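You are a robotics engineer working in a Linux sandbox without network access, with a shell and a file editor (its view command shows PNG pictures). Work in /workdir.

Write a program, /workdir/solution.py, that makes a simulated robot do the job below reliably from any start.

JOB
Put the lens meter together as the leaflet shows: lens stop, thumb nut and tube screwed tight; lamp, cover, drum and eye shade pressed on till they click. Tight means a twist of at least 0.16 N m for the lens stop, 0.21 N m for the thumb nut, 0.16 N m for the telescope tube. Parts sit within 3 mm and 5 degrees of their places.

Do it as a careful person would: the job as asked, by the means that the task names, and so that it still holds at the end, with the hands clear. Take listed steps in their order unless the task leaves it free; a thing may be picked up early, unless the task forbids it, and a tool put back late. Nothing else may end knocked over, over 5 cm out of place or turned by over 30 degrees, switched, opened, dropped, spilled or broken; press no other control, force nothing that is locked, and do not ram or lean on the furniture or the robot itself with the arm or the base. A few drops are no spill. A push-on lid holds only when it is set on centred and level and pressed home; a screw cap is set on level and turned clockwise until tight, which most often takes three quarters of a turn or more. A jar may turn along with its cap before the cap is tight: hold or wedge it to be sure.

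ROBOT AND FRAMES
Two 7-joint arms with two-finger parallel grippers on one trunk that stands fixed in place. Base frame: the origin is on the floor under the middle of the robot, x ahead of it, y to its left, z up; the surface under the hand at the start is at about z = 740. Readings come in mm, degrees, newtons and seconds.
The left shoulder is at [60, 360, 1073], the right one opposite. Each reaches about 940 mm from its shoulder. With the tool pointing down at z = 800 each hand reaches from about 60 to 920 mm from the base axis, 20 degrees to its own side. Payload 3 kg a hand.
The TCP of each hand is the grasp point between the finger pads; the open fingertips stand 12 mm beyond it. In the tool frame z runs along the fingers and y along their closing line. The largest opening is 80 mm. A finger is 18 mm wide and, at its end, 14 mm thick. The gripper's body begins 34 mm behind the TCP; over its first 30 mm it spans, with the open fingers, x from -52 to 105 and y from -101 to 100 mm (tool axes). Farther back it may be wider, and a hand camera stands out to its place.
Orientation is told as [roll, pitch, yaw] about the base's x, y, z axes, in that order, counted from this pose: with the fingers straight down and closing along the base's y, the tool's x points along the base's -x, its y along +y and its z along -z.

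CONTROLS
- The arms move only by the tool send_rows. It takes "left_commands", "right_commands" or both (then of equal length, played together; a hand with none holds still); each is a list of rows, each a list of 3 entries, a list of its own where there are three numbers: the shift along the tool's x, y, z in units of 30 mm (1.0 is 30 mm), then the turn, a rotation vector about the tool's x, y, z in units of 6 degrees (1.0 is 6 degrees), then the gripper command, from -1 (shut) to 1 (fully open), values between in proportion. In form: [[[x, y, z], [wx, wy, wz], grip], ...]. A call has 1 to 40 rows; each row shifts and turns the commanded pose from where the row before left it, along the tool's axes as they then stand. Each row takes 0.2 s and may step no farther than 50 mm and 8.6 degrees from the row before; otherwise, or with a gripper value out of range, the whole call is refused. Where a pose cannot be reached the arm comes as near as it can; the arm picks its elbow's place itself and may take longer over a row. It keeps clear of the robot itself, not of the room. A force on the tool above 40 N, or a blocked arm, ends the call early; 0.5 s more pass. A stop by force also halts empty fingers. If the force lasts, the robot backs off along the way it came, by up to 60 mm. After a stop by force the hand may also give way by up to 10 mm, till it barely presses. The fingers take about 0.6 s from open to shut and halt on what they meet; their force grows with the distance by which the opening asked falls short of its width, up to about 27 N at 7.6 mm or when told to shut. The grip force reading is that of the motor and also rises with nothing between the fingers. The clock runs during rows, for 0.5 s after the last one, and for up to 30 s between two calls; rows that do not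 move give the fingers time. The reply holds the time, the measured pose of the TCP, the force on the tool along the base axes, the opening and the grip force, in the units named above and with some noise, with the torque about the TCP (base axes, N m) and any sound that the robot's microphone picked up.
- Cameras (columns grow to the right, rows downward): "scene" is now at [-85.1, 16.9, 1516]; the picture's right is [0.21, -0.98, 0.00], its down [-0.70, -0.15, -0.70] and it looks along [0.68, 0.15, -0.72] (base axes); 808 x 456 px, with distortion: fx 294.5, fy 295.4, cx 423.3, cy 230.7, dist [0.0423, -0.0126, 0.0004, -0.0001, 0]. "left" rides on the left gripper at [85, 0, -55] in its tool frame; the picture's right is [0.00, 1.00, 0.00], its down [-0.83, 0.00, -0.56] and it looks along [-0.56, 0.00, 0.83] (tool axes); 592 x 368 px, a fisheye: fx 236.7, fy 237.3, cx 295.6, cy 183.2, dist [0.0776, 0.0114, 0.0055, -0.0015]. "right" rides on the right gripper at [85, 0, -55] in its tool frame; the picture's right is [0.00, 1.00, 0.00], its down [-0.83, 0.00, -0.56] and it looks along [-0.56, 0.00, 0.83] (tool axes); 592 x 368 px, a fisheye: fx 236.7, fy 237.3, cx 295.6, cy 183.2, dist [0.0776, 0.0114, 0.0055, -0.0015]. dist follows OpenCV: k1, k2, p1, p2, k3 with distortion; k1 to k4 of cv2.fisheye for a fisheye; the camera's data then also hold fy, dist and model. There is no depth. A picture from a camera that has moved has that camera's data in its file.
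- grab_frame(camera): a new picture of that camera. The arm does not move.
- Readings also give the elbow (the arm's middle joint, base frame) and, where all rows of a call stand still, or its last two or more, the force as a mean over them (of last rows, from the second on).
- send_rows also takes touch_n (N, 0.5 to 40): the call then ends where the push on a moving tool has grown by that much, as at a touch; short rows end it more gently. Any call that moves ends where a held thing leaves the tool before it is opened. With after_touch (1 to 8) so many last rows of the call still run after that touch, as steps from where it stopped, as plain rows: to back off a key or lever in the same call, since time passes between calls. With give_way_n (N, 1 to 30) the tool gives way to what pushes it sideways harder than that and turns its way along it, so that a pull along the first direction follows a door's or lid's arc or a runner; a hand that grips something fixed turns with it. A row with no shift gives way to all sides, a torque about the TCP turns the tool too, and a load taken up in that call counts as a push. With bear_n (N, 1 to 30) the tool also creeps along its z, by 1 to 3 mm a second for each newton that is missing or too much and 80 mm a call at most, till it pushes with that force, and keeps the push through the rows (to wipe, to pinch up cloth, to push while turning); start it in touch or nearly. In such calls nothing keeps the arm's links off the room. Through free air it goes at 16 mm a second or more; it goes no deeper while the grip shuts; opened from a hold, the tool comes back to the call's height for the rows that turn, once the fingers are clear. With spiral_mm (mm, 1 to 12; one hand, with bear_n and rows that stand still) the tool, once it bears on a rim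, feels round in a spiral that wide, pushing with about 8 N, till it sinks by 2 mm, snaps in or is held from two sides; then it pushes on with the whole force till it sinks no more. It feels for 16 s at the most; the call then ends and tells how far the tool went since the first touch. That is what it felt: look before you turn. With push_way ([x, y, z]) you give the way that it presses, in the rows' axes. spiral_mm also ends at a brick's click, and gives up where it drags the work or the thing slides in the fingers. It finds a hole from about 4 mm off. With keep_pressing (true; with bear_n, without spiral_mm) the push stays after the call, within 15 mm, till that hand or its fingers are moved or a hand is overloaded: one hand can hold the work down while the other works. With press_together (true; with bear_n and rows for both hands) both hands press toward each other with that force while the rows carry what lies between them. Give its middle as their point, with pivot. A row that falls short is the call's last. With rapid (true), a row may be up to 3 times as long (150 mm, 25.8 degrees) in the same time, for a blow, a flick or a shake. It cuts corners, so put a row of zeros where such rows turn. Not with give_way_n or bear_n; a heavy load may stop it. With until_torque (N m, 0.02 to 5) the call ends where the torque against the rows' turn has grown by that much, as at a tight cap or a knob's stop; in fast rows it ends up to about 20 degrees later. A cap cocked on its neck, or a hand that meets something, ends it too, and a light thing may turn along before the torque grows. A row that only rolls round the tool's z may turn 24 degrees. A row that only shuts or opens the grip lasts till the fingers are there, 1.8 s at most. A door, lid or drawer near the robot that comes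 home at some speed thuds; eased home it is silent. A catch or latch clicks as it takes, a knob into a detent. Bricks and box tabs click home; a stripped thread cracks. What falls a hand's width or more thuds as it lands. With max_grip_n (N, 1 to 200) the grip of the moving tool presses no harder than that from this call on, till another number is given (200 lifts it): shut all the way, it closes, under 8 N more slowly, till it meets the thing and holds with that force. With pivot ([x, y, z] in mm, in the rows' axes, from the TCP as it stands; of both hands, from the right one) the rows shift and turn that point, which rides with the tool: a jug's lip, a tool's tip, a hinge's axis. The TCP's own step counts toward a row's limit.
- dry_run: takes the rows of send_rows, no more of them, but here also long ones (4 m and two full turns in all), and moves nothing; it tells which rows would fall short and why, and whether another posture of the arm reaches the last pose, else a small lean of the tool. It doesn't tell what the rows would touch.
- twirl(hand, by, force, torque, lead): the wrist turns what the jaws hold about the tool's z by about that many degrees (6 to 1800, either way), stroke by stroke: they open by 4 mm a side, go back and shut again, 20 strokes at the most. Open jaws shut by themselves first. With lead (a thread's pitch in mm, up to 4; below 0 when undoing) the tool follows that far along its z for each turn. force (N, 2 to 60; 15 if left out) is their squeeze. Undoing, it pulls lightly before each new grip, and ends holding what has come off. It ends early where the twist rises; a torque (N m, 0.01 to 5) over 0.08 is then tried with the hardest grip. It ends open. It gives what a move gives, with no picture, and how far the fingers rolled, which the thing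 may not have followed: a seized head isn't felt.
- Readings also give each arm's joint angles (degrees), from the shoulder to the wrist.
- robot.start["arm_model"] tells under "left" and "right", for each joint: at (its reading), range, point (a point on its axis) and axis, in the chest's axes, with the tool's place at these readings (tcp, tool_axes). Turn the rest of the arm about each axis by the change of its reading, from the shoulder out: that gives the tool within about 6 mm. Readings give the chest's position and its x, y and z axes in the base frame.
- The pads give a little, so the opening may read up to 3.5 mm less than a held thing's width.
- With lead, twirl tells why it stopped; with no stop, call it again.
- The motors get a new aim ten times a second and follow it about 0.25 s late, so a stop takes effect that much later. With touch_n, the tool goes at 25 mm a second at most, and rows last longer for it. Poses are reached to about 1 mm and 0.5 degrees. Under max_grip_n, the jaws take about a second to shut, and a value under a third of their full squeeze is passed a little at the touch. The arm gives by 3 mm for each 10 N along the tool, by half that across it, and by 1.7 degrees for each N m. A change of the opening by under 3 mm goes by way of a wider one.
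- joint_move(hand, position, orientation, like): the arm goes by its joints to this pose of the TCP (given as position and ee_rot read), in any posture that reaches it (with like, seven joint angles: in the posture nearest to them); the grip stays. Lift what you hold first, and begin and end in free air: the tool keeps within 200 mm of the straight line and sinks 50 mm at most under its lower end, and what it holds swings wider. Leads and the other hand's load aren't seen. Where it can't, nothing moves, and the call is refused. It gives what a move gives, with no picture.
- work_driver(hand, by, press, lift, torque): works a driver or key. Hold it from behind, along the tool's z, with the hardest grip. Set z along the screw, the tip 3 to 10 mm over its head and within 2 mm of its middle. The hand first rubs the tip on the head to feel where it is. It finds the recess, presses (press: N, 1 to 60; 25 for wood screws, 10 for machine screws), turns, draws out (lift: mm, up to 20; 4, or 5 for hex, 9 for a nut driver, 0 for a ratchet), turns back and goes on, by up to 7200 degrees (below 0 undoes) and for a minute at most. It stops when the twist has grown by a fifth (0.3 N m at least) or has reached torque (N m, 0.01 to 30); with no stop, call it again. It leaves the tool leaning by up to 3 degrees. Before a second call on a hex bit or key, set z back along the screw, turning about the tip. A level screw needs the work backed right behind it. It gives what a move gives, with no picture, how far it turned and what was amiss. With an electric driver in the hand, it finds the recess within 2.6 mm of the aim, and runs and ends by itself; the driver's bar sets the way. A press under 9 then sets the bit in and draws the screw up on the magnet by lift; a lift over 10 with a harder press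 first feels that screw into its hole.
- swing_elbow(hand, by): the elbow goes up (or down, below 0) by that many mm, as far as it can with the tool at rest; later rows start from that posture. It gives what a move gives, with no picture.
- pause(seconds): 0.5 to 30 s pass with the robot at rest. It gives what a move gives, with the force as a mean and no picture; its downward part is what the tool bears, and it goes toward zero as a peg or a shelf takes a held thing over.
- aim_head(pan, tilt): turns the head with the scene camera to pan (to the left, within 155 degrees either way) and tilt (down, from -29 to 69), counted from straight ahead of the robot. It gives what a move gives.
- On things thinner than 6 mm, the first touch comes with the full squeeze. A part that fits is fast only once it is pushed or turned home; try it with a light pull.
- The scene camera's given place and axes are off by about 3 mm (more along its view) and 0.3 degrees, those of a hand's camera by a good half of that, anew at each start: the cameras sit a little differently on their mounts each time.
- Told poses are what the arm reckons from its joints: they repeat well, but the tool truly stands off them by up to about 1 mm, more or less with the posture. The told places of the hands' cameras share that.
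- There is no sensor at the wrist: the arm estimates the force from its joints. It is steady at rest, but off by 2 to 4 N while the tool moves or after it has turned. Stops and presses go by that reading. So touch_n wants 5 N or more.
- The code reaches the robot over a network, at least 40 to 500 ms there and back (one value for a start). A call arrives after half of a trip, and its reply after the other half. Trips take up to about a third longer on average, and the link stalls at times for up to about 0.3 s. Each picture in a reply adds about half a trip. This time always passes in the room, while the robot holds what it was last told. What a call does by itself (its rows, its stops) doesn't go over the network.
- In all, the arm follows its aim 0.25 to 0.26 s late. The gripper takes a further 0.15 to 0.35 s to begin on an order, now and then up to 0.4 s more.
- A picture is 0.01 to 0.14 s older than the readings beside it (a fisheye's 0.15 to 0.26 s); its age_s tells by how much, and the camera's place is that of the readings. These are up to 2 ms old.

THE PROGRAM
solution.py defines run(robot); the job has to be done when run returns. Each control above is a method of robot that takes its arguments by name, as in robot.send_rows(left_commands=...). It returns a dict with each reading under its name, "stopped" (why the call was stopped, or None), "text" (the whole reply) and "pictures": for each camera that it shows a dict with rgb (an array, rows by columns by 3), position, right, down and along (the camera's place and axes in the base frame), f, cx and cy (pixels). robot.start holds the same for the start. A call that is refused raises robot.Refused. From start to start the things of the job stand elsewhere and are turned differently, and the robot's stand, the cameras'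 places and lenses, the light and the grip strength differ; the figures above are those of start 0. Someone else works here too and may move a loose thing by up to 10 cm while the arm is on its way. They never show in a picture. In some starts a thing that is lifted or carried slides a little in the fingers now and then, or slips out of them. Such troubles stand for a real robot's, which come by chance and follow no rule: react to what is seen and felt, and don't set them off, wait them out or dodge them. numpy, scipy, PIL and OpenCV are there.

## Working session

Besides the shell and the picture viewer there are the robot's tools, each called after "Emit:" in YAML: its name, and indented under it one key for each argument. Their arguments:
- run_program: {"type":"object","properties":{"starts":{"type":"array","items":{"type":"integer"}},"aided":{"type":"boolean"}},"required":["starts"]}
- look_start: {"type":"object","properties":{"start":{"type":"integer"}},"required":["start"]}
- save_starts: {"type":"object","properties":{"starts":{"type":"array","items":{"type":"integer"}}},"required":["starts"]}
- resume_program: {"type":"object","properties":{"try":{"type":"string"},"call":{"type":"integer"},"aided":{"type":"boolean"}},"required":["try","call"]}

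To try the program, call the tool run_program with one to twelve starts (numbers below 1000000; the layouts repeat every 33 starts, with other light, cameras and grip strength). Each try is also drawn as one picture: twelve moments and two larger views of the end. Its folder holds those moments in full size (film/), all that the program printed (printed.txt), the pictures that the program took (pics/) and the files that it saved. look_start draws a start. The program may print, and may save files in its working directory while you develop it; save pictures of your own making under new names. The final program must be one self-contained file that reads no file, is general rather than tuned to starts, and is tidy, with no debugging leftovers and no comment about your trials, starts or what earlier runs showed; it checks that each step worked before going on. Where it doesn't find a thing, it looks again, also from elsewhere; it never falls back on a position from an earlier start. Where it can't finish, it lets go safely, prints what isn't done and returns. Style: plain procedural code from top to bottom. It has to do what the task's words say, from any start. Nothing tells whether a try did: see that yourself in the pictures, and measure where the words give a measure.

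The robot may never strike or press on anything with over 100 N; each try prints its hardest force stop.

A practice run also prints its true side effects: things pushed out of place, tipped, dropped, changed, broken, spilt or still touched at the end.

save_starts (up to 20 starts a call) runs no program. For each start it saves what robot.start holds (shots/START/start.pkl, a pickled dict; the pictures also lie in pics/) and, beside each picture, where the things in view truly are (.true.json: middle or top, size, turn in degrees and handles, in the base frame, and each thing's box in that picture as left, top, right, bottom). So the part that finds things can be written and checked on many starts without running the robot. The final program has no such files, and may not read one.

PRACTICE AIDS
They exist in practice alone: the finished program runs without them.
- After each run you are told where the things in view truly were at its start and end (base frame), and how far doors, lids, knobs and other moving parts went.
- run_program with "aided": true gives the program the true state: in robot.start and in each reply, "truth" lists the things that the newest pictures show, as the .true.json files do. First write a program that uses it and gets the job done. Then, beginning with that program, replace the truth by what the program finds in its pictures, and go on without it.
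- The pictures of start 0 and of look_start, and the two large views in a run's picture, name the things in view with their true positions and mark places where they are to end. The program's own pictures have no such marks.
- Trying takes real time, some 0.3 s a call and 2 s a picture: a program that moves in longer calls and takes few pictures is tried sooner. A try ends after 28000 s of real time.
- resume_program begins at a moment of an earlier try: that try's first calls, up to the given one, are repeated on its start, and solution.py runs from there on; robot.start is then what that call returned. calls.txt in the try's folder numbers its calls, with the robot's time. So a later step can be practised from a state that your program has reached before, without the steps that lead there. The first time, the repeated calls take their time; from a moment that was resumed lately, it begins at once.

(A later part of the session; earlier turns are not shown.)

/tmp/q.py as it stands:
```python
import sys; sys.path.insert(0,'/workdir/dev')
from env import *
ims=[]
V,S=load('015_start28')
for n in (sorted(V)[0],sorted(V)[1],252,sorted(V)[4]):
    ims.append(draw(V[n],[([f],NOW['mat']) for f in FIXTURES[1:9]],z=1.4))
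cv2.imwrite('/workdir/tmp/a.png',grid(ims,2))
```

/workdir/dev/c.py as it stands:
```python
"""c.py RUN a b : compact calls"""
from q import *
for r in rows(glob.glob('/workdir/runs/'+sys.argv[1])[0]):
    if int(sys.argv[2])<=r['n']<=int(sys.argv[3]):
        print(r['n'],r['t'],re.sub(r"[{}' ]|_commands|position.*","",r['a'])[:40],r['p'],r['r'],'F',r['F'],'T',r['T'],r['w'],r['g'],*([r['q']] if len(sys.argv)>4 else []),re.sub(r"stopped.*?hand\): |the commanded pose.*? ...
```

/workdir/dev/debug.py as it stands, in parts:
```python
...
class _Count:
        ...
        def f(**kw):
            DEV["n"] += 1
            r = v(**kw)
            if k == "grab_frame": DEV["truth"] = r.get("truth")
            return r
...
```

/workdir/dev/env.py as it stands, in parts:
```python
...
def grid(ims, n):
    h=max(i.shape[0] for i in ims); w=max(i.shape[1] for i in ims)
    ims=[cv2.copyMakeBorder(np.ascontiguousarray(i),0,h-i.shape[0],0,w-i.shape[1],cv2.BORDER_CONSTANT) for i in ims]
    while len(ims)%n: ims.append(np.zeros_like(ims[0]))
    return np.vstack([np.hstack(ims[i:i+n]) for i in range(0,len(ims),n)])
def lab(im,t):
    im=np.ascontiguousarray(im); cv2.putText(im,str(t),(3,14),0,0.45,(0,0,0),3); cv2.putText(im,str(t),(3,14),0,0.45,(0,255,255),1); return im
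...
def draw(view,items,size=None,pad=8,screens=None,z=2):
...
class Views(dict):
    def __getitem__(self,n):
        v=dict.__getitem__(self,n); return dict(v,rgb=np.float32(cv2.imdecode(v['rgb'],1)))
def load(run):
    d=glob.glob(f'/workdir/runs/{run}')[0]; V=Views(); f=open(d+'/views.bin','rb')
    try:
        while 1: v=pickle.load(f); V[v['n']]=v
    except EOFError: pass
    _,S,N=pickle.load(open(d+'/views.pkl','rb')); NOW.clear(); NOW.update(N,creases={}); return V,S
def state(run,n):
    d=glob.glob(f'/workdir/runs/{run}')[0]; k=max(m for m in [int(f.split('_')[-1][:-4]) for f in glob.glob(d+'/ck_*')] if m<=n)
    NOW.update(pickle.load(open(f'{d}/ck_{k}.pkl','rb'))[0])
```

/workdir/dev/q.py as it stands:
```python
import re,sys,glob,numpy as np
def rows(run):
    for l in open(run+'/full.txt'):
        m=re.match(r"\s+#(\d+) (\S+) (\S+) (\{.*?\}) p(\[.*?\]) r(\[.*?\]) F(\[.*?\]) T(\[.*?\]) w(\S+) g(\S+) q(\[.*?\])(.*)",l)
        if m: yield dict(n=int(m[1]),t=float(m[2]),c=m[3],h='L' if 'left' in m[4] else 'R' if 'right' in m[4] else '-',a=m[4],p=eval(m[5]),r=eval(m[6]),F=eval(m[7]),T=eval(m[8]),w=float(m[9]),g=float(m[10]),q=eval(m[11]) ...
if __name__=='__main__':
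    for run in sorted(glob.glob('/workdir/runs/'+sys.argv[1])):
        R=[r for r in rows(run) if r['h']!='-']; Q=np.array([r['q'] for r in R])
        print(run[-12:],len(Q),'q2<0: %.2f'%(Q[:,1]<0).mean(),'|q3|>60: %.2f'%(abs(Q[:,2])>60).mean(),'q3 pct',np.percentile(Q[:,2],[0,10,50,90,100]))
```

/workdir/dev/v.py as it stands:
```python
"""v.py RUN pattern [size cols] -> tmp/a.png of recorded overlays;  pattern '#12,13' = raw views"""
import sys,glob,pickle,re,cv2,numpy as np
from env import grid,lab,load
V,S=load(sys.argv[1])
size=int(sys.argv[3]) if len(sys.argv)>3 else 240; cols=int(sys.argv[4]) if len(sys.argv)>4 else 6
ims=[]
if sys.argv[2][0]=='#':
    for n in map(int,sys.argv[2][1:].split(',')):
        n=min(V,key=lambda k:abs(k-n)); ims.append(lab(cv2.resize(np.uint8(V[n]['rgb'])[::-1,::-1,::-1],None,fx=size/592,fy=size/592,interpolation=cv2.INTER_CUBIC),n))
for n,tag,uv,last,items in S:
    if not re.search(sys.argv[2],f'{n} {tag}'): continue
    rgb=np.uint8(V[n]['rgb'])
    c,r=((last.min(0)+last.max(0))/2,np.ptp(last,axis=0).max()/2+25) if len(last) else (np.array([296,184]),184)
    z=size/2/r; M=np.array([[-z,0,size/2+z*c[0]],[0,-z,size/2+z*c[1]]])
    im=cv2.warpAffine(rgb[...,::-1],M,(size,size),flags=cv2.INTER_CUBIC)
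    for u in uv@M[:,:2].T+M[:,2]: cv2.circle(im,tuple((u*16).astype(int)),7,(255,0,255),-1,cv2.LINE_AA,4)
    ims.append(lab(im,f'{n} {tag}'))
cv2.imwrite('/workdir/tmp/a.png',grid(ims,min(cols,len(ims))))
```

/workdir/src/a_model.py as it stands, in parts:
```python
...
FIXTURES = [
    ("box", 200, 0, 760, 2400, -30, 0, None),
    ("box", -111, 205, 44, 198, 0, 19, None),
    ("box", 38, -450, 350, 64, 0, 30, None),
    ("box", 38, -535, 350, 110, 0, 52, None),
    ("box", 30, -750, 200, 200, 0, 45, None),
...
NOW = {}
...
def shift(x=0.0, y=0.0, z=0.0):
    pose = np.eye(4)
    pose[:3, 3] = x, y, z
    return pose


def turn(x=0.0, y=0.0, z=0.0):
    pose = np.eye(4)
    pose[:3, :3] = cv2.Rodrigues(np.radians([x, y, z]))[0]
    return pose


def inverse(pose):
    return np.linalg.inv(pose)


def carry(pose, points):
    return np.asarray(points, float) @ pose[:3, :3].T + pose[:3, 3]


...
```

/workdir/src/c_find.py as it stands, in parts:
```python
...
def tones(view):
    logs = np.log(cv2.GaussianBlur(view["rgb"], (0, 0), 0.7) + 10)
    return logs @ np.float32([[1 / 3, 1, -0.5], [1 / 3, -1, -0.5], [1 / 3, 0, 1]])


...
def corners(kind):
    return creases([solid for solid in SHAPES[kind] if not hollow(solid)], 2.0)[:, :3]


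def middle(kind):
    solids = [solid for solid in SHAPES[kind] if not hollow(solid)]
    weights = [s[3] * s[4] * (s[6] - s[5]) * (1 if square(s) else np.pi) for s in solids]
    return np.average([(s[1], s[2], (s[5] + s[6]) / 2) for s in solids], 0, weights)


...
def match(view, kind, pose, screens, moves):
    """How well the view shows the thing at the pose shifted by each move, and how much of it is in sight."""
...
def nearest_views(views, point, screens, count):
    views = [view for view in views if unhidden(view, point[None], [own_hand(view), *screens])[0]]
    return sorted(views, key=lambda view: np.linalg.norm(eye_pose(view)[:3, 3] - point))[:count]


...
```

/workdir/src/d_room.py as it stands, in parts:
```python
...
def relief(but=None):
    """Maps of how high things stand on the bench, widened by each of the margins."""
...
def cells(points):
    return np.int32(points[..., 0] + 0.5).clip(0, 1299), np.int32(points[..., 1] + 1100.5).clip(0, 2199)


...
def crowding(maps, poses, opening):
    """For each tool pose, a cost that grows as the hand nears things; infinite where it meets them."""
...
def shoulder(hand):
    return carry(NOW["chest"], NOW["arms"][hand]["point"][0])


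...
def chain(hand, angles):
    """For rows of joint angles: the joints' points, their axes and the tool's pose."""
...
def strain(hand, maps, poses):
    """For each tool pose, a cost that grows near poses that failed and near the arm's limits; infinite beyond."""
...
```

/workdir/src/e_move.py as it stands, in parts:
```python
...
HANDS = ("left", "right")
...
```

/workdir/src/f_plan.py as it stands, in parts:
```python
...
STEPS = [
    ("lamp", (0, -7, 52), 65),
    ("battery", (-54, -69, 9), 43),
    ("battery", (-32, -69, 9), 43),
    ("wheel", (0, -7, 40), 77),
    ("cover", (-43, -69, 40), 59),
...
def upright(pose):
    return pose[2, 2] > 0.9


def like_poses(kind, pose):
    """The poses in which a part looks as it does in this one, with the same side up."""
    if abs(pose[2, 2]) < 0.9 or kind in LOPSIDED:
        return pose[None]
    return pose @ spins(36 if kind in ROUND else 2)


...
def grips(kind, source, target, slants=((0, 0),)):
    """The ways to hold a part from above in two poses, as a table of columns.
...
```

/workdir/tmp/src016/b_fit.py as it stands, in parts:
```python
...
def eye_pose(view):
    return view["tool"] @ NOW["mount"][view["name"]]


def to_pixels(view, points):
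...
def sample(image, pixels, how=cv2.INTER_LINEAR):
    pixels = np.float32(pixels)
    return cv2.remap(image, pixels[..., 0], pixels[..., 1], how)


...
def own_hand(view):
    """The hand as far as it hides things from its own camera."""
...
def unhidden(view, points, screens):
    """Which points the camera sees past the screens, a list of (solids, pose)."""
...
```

```bash
cd /workdir/dev && cat > np1.py <<'EOF'
from env import *
import re
def noplan_cases(pats=('016*','019*')):
    out=[]
    for pat in pats:
      for d in sorted(glob.glob('/workdir/runs/'+pat)):
        seen=set()
        for l in open(d+'/log.txt'):
            m=re.match(r'SETBACK (\d+) no hand can take the (\w+)',l)
            if m and m[2] not in seen: seen.add(m[2]); out.append((d.split('/')[-1],int(m[1]),m[2]))
    return out
def setup(run,n,kind):
    load(run); d=f'/workdir/runs/{run}'; ks=sorted(int(f.split('_')[-1][:-4]) for f in glob.glob(d+'/ck_*')); state(run,min(k for k in ks if k>=n))
    return [p for p in NOW['loose'] if p['kind']==kind][0]
def topmap(part,tag,r=200):
    h=relief(but=part)[0]; p=part['pose']; kind=part['kind']; i,j=cells(carry(p,middle(kind)))
    im=cv2.applyColorMap(np.uint8(np.clip((h-735)*2,0,255)),cv2.COLORMAP_JET)
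    for q in carry(p,corners(kind)): im[cells(q)]=255
    return lab(im[i-r:i+r,j-r:j+r][::-1,::-1],tag)
if __name__=='__main__':
    ims=[]
    for run,n,kind in noplan_cases():
        part=setup(run,n,kind); p=part['pose']; seat=STEPS[len(NOW['fitted'])][1]; maps=relief(but=part)
        here=like_poses(kind,p); ch=grips(kind,p,NOW['base'] if upright(p) else p); tools=(here@ch['onset'][:,None]).reshape(-1,4,4)
        cr=crowding(maps,tools,ch['width'][0]+8); st={h:strain(h,maps,tools) for h in HANDS}
        print(run,n,kind,p[:3,3].round(),'up',p[2,:3],'base fr',(inverse(NOW['base'])@p)[:2,3].round(),'mat',(inverse(NOW['mat'])@p)[:2,3].round(),'n',len(tools),'free',np.isfinite(cr).sum(),{h:(int(np.isfinite(s).sum()),int(np.isfinite(s+cr).sum())) for h,s in st.items()},'dist',[np.linalg.norm(p[:3,3]-shoulder(h)).round() for h in HANDS],'chest',NOW['chest'][:3,3])
        ims.append(topmap(part,f'{run} {kind}'))
    cv2.imwrite('/workdir/tmp/a.png',grid(ims,4))
EOF
python np1.py
```

```text
016_start0 603 tube [ 885. -197.  756.] up [-1.  0.  0.] base fr [359. 127.] mat [ 207. -336.] n 30 free 0 {'left': (0, 0), 'right': (0, 0)} dist [np.float64(1045.0), np.float64(899.0)] chest [   0.2    0.  1073. ]
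019_start11 355 pin [767. 314. 740.] up [ 0. -0.  1.] base fr [-79. 258.] mat [290.  76.] n 1512 free 0 {'left': (646, 0), 'right': (0, 0)} dist [np.float64(783.0), np.float64(1032.0)] chest [  -0.     0.1 1072.9]
019_start12 423 nut [ 510. -318.  740.] up [-0.  0.  1.] base fr [ 366. -137.] mat [-117. -408.] n 1512 free 0 {'left': (394, 0), 'right': (1116, 0)} dist [np.float64(880.0), np.float64(561.0)] chest [   0.2    0.1 1073. ]
019_start21 64 battery [862. -72. 740.] up [0. 0. 1.] base fr [-76. 222.] mat [283.  89.] n 1512 free 6 {'left': (0, 0), 'right': (20, 0)} dist [np.float64(970.0), np.float64(915.0)] chest [  -0.1    0.  1073.2]
019_start3 648 tube [ 846. -346.  756.] up [-1.  0. -0.] base fr [318. 179.] mat [ 217. -336.] n 30 free 0 {'left': (0, 0), 'right': (16, 0)} dist [np.float64(1103.0), np.float64(847.0)] chest [  -0.1    0.  1072.8]
019_start31 600 tube [ 770. -324.  756.] up [-1.  0. -0.] base fr [251. 172.] mat [ 192. -265.] n 30 free 0 {'left': (0, 0), 'right': (27, 0)} dist [np.float64(1036.0), np.float64(778.0)] chest [   0.    0. 1073.]
```

View /workdir/tmp/a.png

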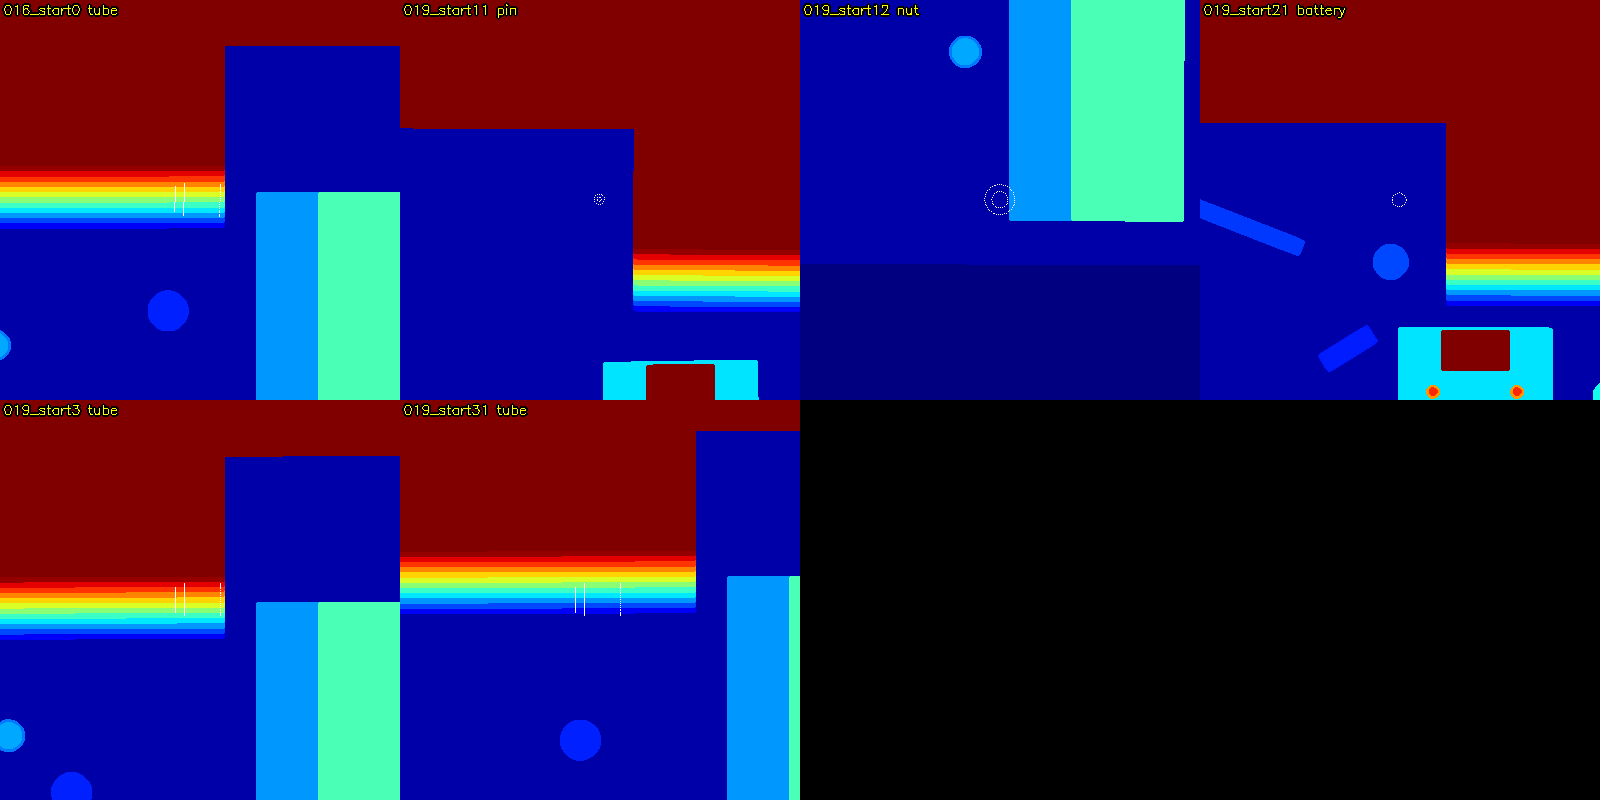

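```bash
cd /workdir/dev && cat > /tmp/t.py <<'EOF'
from env import *
ims=[]
for run,pt in (('019_start11',(250,60,50)),('019_start21',(250,60,50)),('019_start12',(-100,-430,10)),('019_start31',(-100,-430,10))):
    V,S=load(run); p=carry(NOW['mat'],pt)
    ns=[n for n in V if dict.__getitem__(V,n)['width']>75]
    v=nearest_views([V[n] for n in ns],p,[],1)[0]
    lf=NOW['mat']@shift(180,-172,0)@turn(y=27.5)
    ims.append(lab(draw(v,[([("box",0,0,0.5,420,0,297,None)],lf),([("box",375+50,0,100,1400,0,0.5,None)]+FIXTURES[2:4],NOW['mat'])],z=1.5),run+' %d'%v['n']))
cv2.imwrite('/workdir/tmp/a.png',grid(ims,2))
EOF
PYTHONPATH=.:$PYTHONPATH python /tmp/t.py
```

```text
(no output)
```

View /workdir/tmp/a.png

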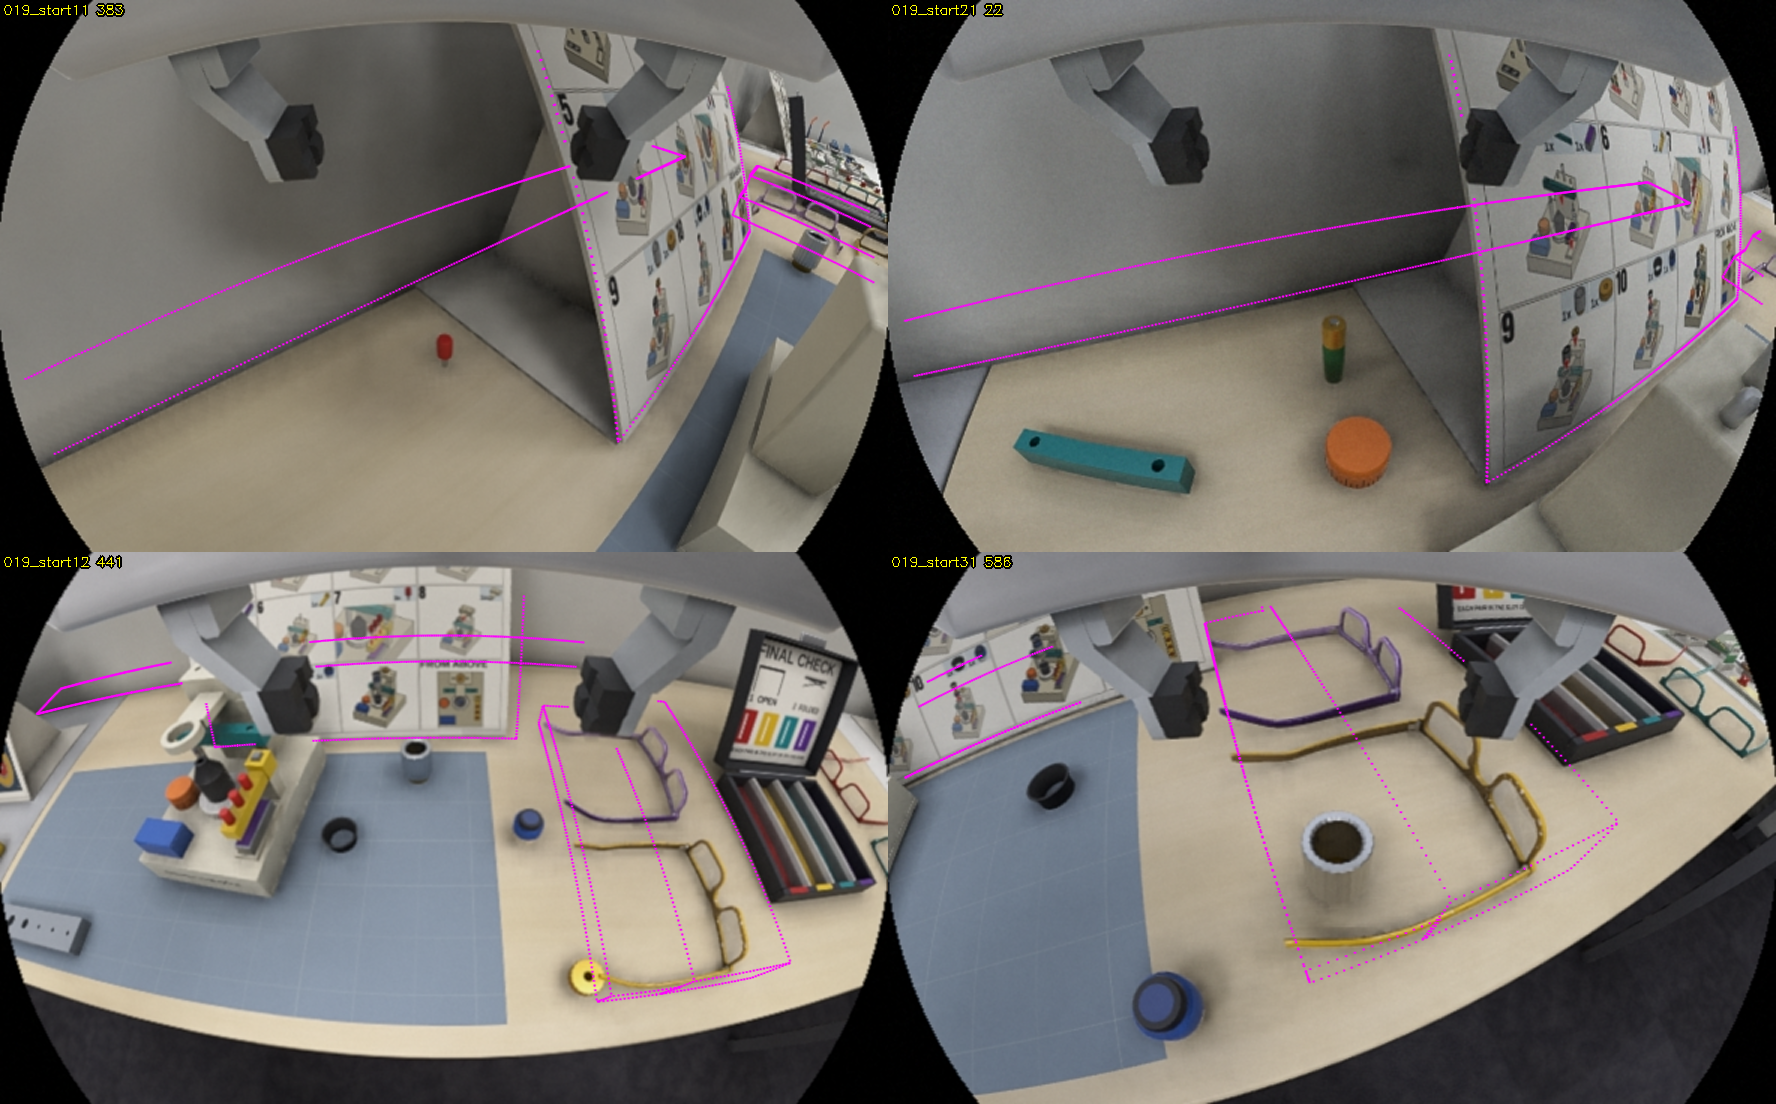

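```bash
cd /workdir/dev && cat > /tmp/t.py <<'EOF'
from env import *
ims=[]
xs,ys,zs=np.arange(-160,240,2.),np.arange(-620,-380,2.),np.arange(0,56,2.)
G=np.stack(np.meshgrid(xs,ys,zs,indexing='ij'),-1)
for run in ('019_start12','019_start31','019_start9','016_start0','016_start8','016_start10'):
    V,S=load(run); P=carry(NOW['mat'],G.reshape(-1,3)).reshape(len(xs),-1,3)
    c=carry(NOW['mat'],(30,-480,20)); num=np.zeros(P.shape[:2]); den=num+0; eyes=[]
    for n in V:
        v=dict.__getitem__(V,n); e=eye_pose(v)[:3,3]
        if v['width']<75 or np.linalg.norm(e-c)>480 or any(np.linalg.norm(e-o)<30 for o in eyes): continue
        eyes.append(e); v=V[n]; px=to_pixels(v,P); t=tones(v)-NOW['cast'][v['name']]
        m=np.float32((t[...,2]<-0.45)|((t[...,1]>0.1)&(t[...,2]>0.08)))
        ok=unhidden(v,P.reshape(-1,3),[own_hand(v)]).reshape(P.shape[:2])
        num+=ok*sample(cv2.dilate(m,np.ones((2,2))),px); den+=ok
    r=(num/np.maximum(den,4)).reshape(G.shape[:3]); best=r.max(2); z=zs[r.argmax(2)]
    im=cv2.applyColorMap(np.uint8(z*4.6),cv2.COLORMAP_JET)*(best>0.72)[...,None]
    im=cv2.resize(np.uint8(im),None,fx=4,fy=4,interpolation=0)
    for x in range(-150,240,50): im[int((x+160)*2)]=90
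    for y in range(-600,-380,50): im[:,int((y+620)*2)]=90
    ims.append(lab(im[::-1,::-1],run+' %d'%len(eyes)))
cv2.imwrite('/workdir/tmp/a.png',cv2.resize(grid(ims,6),None,fx=.7,fy=.7,interpolation=cv2.INTER_AREA))
EOF
PYTHONPATH=.:$PYTHONPATH python /tmp/t.py
```

```text
(no output)
```

View /workdir/tmp/a.png

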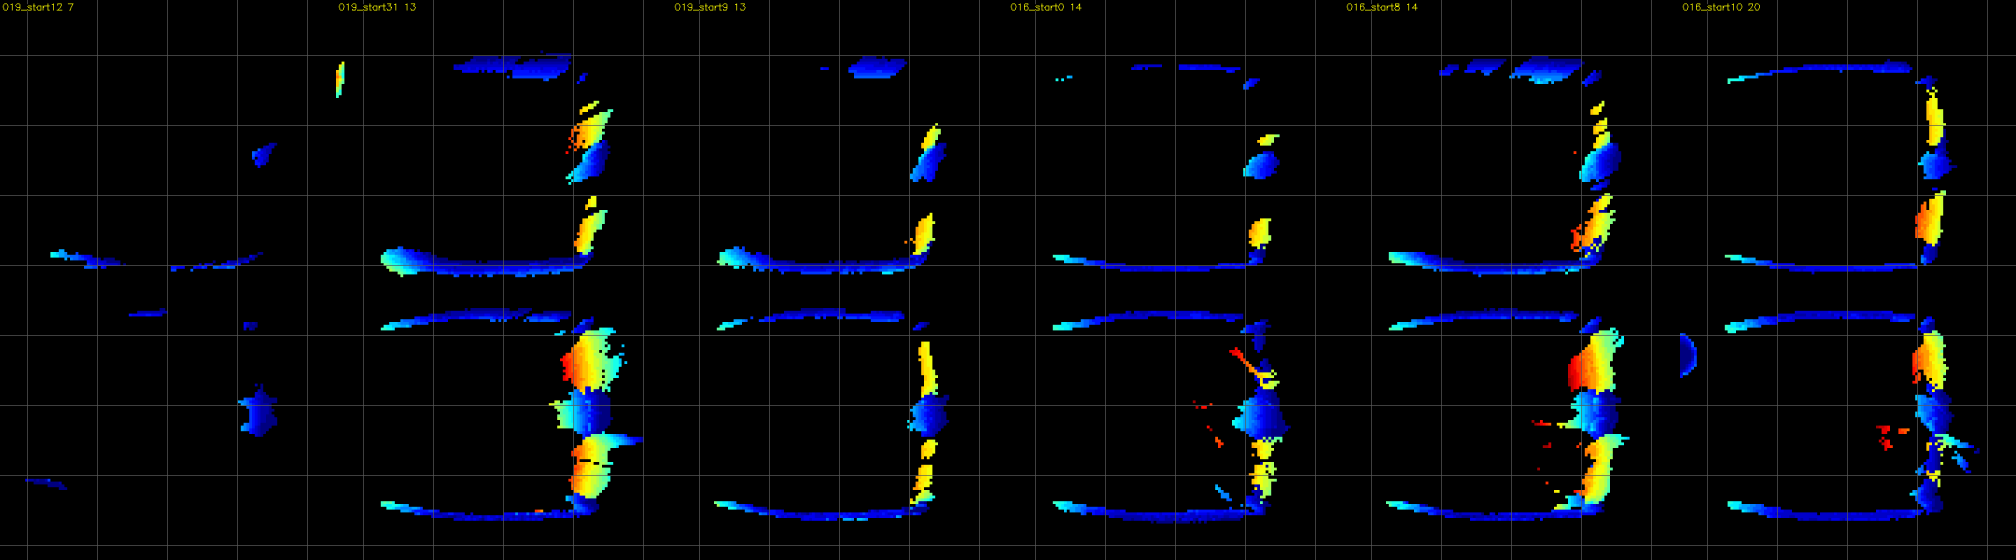

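```bash
cd /workdir/dev && cat > /tmp/t.py <<'EOF'
from np1 import *
from q import rows
part=setup('019_start21',64,'battery')
a=NOW['arms']['left']
for k in ('at','range','point','axis'): print(k,np.array(a[k]).tolist())
P=np.array(a['point']); print(np.linalg.norm(np.diff(P,axis=0),axis=1), np.linalg.norm(a['tool'][:3,3]-P[5]))
for q4 in (0,10,20,31,45,60):
    p,ax,T=chain('left',np.array([[0,60,0,q4,0,0,0.]])); print(q4,np.linalg.norm(p[0,5]-p[0,0]).round(),np.linalg.norm(p[0,5]-p[0,1]).round(),np.linalg.norm(T[0,:3,3]-p[0,0]).round(), np.linalg.norm(T[0,:3,3]-[60,360,1073]).round(),p[0,0])
R=[r for run in glob.glob('/workdir/runs/01[689]*') for r in rows(run) if r['h']!='-']
Q=np.array([r['q'] for r in R]); D=np.array([np.linalg.norm(np.array(r['p'])-[60,360 if r['h']=='L' else -360,1073]) for r in R])
print(np.sort(Q[:,3])[:60]); print(np.sort(D)[-30:])
EOF
PYTHONPATH=.:$PYTHONPATH python /tmp/t.py; cd ..; grep -h "  dry" runs/01[6789]*/log.txt | sed 's/[0-9.-]\+/N/g' | cut -c1-190 | sort | uniq -c | sort -rn | head -20
```

```text
      7   dry row N, N (row N: the arm would meet the other arm; short by N mm and N degrees; no clear posture reaches the last pose from here; it does with the tool turned by [N, N, N] degrees abou
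      6   dry row N, N, N, N, N (row N: the arm is stretched; short by N mm and N degrees; another posture of the arm reaches the last pose)
      5   dry row N, N, N, N (row N: the arm is stretched; short by N mm and N degrees; another posture of the arm reaches the last pose)
      5   dry row N, N, N (row N: the arm is stretched; short by N mm and N degrees; another posture of the arm reaches the last pose)
      4   dry row N, N, N, N, N, N, N (row N: the arm is stretched; short by N mm and N degrees; another posture of the arm reaches the last pose)
      4   dry row N, N, N, N, N, N (row N: the arm is stretched; short by N mm and N degrees; another posture of the arm reaches the last pose)
      3   dry row N, N, N, N, N, N, N, N, N, N, N (row N: the arm is stretched; short by N mm and N degrees; another posture of the arm reaches the last pose)
      3   dry row N, N, N (row N: joint N at its end (N is at the shoulder); short by N mm and N degrees; another posture of the arm reaches the last pose)
      2   dry row N, N, N, N, N, N, N, N, N, N (row N: the arm is stretched; short by N mm and N degrees; another posture of the arm reaches the last pose)
      2   dry row N, N, N, N, N, N, N, N (row N: the arm is stretched; short by N mm and N degrees; another posture of the arm reaches the last pose)
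      2   dry row N, N, N, N, N, N (row N: joint N at its end (N is at the shoulder); short by N mm and N degrees; another posture of the arm reaches the last pose)
      2   dry row N, N, N, N, N (row N: joint N at its end (N is at the shoulder); short by N mm and N degrees; another posture of the arm reaches the last pose)
      2   dry row N, N (row N: the arm is stretched; short by N mm and N degrees; another posture of the arm reaches the last pose)
      2   dry row N (row N: the arm is stretched; short by N mm and N degrees; another posture of the arm reaches the last pose)
      1   dry row N, N, N, N, N, N, N, N, N, N, N, N (row N: the arm is stretched; short by N mm and N degrees; another posture of the arm reaches the last pose)
      1   dry row N, N, N, N, N, N, N, N, N, N, N, N (row N: joint N, N at its end (N is at the shoulder); short by N mm and N degrees; another posture of the arm reaches the last pose)
      1   dry row N, N, N, N, N, N, N, N, N (row N: the arm is stretched; short by N mm and N degrees; another posture of the arm reaches the last pose)
      1   dry row N, N, N, N, N, N, N, N, N (row N: joint N at its end (N is at the shoulder); short by N mm and N degrees; another posture of the arm reaches the last pose)
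      1   dry row N, N, N, N, N, N, N (row N: the arm would meet the other arm; short by N mm and N degrees; another posture of the arm reaches the last pose)
      1   dry row N, N, N, N (row N: joint N, N at its end (N is at the shoulder); short by N mm and N degrees; another posture of the arm reaches the last pose)Traceback (most recent call last):
  File "/tmp/t.py", line 2, in <module>
    from q import rows
ImportError: cannot import name 'rows' from 'q' (/tmp/q.py)
```

```bash
cd /workdir/dev && cp /tmp/t.py _t.py && python _t.py
```

```text
at [11.45, 12.43, 5.13, 112.52, -1.38, 55.1, 17.32]
range [[-164.0, 164.0], [-99.0, 99.0], [-164.0, 164.0], [6.0, 174.0], [-164.0, 164.0], [-33.0, 179.0], [-209.0, 119.0]]
point [[60.0, 360.0, 0.0], [60.0, 360.0, 0.0], [126.7, 346.5, 308.6], [203.9, 323.3, 290.9], [550.3, 217.9, 138.9], [550.3, 217.9, 138.9], [634.4, 191.8, 31.9]]
axis [[0.0, 0.0, -1.0], [0.1985, 0.9801, 0.0], [-0.211, 0.0427, -0.9765], [0.2833, 0.9588, -0.0193], [-0.7834, 0.243, 0.5721], [0.2965, 0.955, 0.0004], [-0.0002, -0.0004, 1.0]]
[  0.   316.01  82.53 392.69   0.   138.57] 225.0780916360409
0 700.0 700.0 911.0 911.0 [  59.76  360.02 1073.2 ]
10 712.0 712.0 928.0 928.0 [  59.76  360.02 1073.2 ]
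20 718.0 718.0 938.0 938.0 [  59.76  360.02 1073.2 ]
31 719.0 719.0 942.0 942.0 [  59.76  360.02 1073.2 ]
45 710.0 710.0 935.0 935.0 [  59.76  360.02 1073.2 ]
60 690.0 690.0 914.0 914.0 [  59.76  360.02 1073.2 ]
[24 25 25 26 27 27 27 27 28 29 30 30 33 34 34 34 36 36 36 37 38 38 38 38 38 38 38 38 38 38 39 39 39 39 40 40 40 40 41 41 41 41 41 41 41 42 42 42 42 42 42 42 42 42 42 42
 43 43 43 43]
[905.76 909.13 909.33 913.86 914.32 914.96 915.44 916.03 916.51 916.57 916.81 917.16 917.21 917.45 918.03 921.6  921.66 925.06 927.68 929.14 929.29 929.29 929.29 929.35
 929.39 929.46 930.96 931.04 931.63 931.71]
```

```bash
cd /workdir && grep -A22 "^shade #" runs/019_start9/log.txt | cut -c1-170; echo; grep -B22 -A12 "did not go home" runs/019_start3/log.txt | cut -c1-170; echo; grep -h -B3 -A3 "did not get where" runs/019_start1[14]/log.txt | cut -c1-220; echo; grep "  tamp" runs/019*/log.txt
```

```text
shade #660 t=1210.7 right pitch 8->8 yaw -30->21 w38 cost 1.0  
  above 0.82 [0.4  0.27]
  near 0.69 [-0.06  0.35]
  width 34.8 off [0.23 0.62 0.07] [ 0.07 -0.1  -0.2 ]
  in hand 0.5 0.63 [-0.34  0.01 -0.46] 0.0 wide 0.44 [ 0.72  0.02 -1.65] 1.0 34.8
  base 0.7 [0.02 0.3  0.1 ] [ 0.11 -0.14  0.03]
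    #674 touch; line {'heard': 'snap'}
  down [-0.06  0.17 -0.32]
    #676  {'heard': 'pop'}
  seated 0.3 0.3 0.92 [ 0.7 -0.7 -3. ]
  tamp [-0.36  0.22 -7.82]
SETBACK 683 the shade is not on its seat
found base 0.64 [799. -19. 772.] 
     lead shade 0.33 [ 830. -108.  757.] up [-0.98  0.    0.21]
     lead shade 0.28 [769.  66. 757.] up [-0.98 -0.    0.21]
     lead shade 0.24 [622.  96. 757.] up [-0.98 -0.    0.21]
     lead shade 0.22 [624. 109. 747.] up [-0.  0. -1.]
     lead shade 0.22 [612.  92. 757.] up [-0.98 -0.    0.21]
     lead shade 0.32 [583. 224. 757.] up [-0.98 -0.    0.21]
     lead shade 0.31 [583. 186. 757.] up [-0.98  0.    0.21]
     lead shade 0.31 [616. 301. 757.] up [-0.98 -0.    0.21]
     lead shade 0.29 [919. -27. 757.] up [-0.98  0.    0.21]
     lead shade 0.25 [622. 283. 747.] up [-0.  0. -1.]

battery #39 t=101.8 left pitch -0->-0 yaw -30->-34 w14 cost 0.0  
  above 0.71 [0.85 0.01]
  near 0.72 [ 0.32 -0.28]
  width 12.9 off [-0.03  0.18 -0.3 ] [-0.  -0.1  0.1]
  in hand 0.48 0.5 [ 0.33 -0.07  0.36] -0.0 wide 0.55 [ 0.44 -0.03  1.02] -2.4 12.6
  base 0.79 [-0.23 -0.04 -0.28] [ 0.11 -0.03 -0.02]
    #53 touch; line 
  down [ 0.3  -0.33  6.48]
    #54 it sank and bears again, or is held from two sides; the commanded pose is now the measured one {'the left tool went since the first touch': [-1.8, 0.6, 0.1]}
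  spiral [-0.9   0.07  6.28]
  in hand 0.47 0.53 [ 0.4  -0.07  0.43] -0.0 wide 0.48 [-0.24 -0.02  1.93] 1.1 12.6
  base 0.78 [ 0.02 -0.03  0.12] [ 0.09 -0.04 -0.07]
    #60 touch; line 
  down [ 0.36 -0.85  5.84]
    #61 it sank and bears again, or is held from two sides; the commanded pose is now the measured one {'the left tool went since the first touch': [-2.0, 1.1, 0.2]}
  spiral [-1.04  0.45  5.64]
  in hand 0.44 0.54 [0.18 0.   0.19] -0.0 wide 0.47 [-0.65  0.03  1.85] 2.0 12.6
  base 0.79 [ 0.31  0.21 -0.24] [ 0.12 -0.03 -0.02]
    #67 touch; line 
  down [ 0.43 -0.5   5.79]
    #68 it sank and bears again, or is held from two sides; the commanded pose is now the measured one {'the left tool went since the first touch': [-2.1, 0.6, 0.2]}
  spiral [-1.57 -0.    5.89]
SETBACK 71 the battery did not go home
    #74 touch; line 
found base 0.68 [700. -18. 771.] 
     lead battery 0.66 [533.  63. 764.] 
     lead battery 0.5 [484.  57. 764.] up [-0. -0. -1.]
     lead battery 0.42 [502. 469. 764.] 
     lead battery 0.38 [529.  79. 747.] up [-1. -0. -0.]
     lead battery 0.37 [ 853. -367.  747.] up [-1. -0. -0.]
  inspect [532.66  63.39 764.  ]
     maybe battery 0.68 [533.  64. 764.] 
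     maybe battery 0.4 [486.  46. 764.] up [-0. -0. -1.]
     maybe battery 0.39 [533.  64. 764.] up [-0.  0. -1.]
     maybe battery 0.39 [533.  64. 764.] up [-0. -0. -1.]

  width 14.6 off [-0.48  0.36  0.15] [-0.18 -0.1   0.05]
    #86  {'right hand out of reach, approached as far as the arm can': 'row 8 (row 8: joint 3 at its end (1 is at the shoulder); short by 28.0 mm and 3.0 degrees)'}
    #88 the force on the tool passed its limit at 40 N (the readings are from after the stop); the commanded pose is now the measured one 
SETBACK 89 the right hand did not get where it was sent
found base 0.68 [ 640. -168.  771.] 
     lead lamp 0.55 [442. -84. 748.] up [-1.  0.  0.]
     lead lamp 0.49 [708.  53. 754.] 

runs/019_start14/log.txt:  tamp [-0.49  0.08  1.49]
runs/019_start19/log.txt:  tamp [-0.47 -0.57  0.76]
runs/019_start9/log.txt:  tamp [-0.36  0.22 -7.82]
```

```bash
cd /workdir/dev && python c.py 019_start9 672 678; echo; python c.py 019_start3 46 56; echo; python c.py 019_start14 82 90 q; echo; grep -n "40 N" ../runs/019_start11/log.txt | cut -c1-100; grep -c "'pop'\|pop" ../runs/019*/log.txt | tr '\n' ' '; python v.py 019_start3 '(4|5). battery (near|held|hold)' 330 5; cp ../tmp/a.png ../tmp/b.png; python v.py 019_start9 '#672,678' 800 2; python -c "
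import cv2,numpy as np
from env import grid
cv2.imwrite('../tmp/a.png',grid([cv2.imread('../tmp/b.png'),cv2.imread('../tmp/a.png')],1))"
```

```text
673 1233.8 right:3 [780.8, -18.0, 946.1] [-0.1, -7.8, 21.4] F [2.3, 1.7, -1.5] T [-0.11, 0.36, -0.08] 34.8 45.3   
674 1236.0 right:8,touch_n:7 [781.4, -17.7, 938.3] [-0.1, -7.8, 21.4] F [-1.1, 0.2, 2.6] T [-0.01, -0.12, -0.03] 34.8 44.7  ~~; ~ {'heard': 'snap'}
675 1236.9 hand:right, [781.4, -17.7, 938.3] [-0.1, -7.8, 21.4] F [-1.1, 0.0, 2.5] T [0.03, -0.07, -0.01] 34.8 45.0   
676 1238.7 right:2 [781.4, -17.7, 938.3] [-0.1, -7.8, 21.4] F [-2.0, -1.9, 1.4] T [0.19, -0.23, -0.14] 42.7 0.0   {'heard': 'pop'}
677 1240.3 right:4 [781.3, -17.7, 978.3] [-0.1, -7.8, 21.4] F [-1.0, -1.0, 2.0] T [0.14, -0.08, -0.09] 42.7 0.0   

46 113.2 left:4,touch_n:9 [533.2, 64.0, 787.5] [0.0, 0.1, -29.9] F [1.2, 1.8, 0.6] T [-0.18, 0.23, 0.0] 22.5 0.0   
47 114.8 left:2,max_grip_n:200 [533.5, 64.0, 787.7] [0.0, 0.1, -29.9] F [1.2, 0.9, 1.6] T [-0.08, 0.24, -0.02] 12.9 28.0   
50 119.2 left:14 [623.4, 42.9, 842.2] [-0.2, -0.1, -33.7] F [-0.2, 0.1, 0.8] T [0.09, 0.09, 0.08] 12.6 28.0   
52 121.2 left:3 [624.4, 42.8, 833.6] [0.2, -0.1, -33.7] F [1.4, 1.1, 2.9] T [-0.16, 0.0, 0.08] 12.6 28.3   
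53 126.0 left:23,touch_n:7 [624.3, 42.6, 803.0] [0.3, 0.0, -33.7] F [1.1, -1.6, -0.5] T [0.14, 0.09, -0.05] 12.6 28.1  ~~; ~ 
54 132.3 left:5,bear_n:8,spiral_mm:3,push_way:[-0 [623.1, 42.9, 802.8] [0.4, -0.7, -33.6] F [-0.1, 0.0, -0.4] T [-0.14, 0.06, 0.08] 12.6 28.1  ~it sank and bears again, or is held from two sides; ~ {'the left tool went since the fir
55 133.3 hand:left, [623.1, 43.0, 802.8] [0.4, -0.7, -33.6] F [-0.3, -0.1, -0.4] T [-0.14, 0.06, 0.07] 12.6 27.4   
56 134.9 left:4 [622.8, 42.5, 842.6] [0.4, -0.7, -33.6] F [1.2, -1.8, -0.6] T [0.19, 0.19, -0.05] 12.6 28.0   

82 194.5 right:2 [425.2, -93.7, 771.7] [-0.2, -23.9, 31.2] F [-1.2, -0.4, 1.6] T [-0.01, 0.11, 0.23] 24.6 0.2 [-118, -32, 151, 153, -24, -28, 32]   
83 196.2 right:5,touch_n:9 [425.2, -94.1, 755.7] [-0.2, -23.8, 31.3] F [0.5, 0.2, 0.7] T [-0.05, -0.15, 0.06] 24.6 0.1 [-119, -35, 152, 152, -24, -30, 33]   
84 197.6 right:2,max_grip_n:200 [425.1, -94.2, 755.8] [-0.2, -23.9, 31.3] F [0.6, 0.4, 1.1] T [-0.06, -0.14, 0.02] 14.6 44.6 [-119, -35, 152, 152, -24, -30, 33]   
86 200.3 right:15 [435.4, -86.8, 860.2] [0.0, -20.6, 31.1] F [0.6, -0.3, 0.5] T [0.02, -0.01, -0.04] 14.6 44.7 [-131, -9, 164, 156, -20, -5, 22]   {'right hand out of reach, approached as far as the arm can': 'row 8 (row 8: joint 3 at 
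88 203.9 right:29 [516.5, -130.4, 789.7] [-15.2, 16.0, 67.8] F [-2.2, 0.6, 3.2] T [-0.13, -0.08, -0.22] 14.4 44.9 [-109, -33, 142, 131, -3, 27, -30]  ~the force on the tool passed its limit at 40 N (the readings are from after the stop); ~
89 204.8 right:1 [515.5, -130.3, 790.4] [-15.2, 15.9, 67.8] F [0.7, -0.2, -0.4] T [-0.01, -0.15, -0.14] 14.4 45.0 [-108, -33, 142, 132, -3, 27, -30]   
90 208.3 right:14 [543.4, -116.3, 1069.7] [0.2, 0.2, 72.3] F [0.1, 0.2, -0.4] T [0.12, -0.12, -0.13] 14.4 45.2 [-103, 1, 130, 120, -1, 62, -45]   

46:    #68 the force on the tool passed its limit at 40 N (the readings are from after the stop); th
55:    #86 the force on the tool passed its limit at 40 N (the readings are from after the stop); th
../runs/019_start11/log.txt:0 ../runs/019_start12/log.txt:0 ../runs/019_start14/log.txt:0 ../runs/019_start17/log.txt:0 ../runs/019_start19/log.txt:1 ../runs/019_start2/log.txt:0 ../runs/019_start21/log.txt:0 ../runs/019_start22/log.txt:0 ../runs/019_start28/log.txt:0 ../runs/019_start3/log.txt:0 ../runs/019_start31/log.txt:0 ../runs/019_start9/log.txt:1 
```

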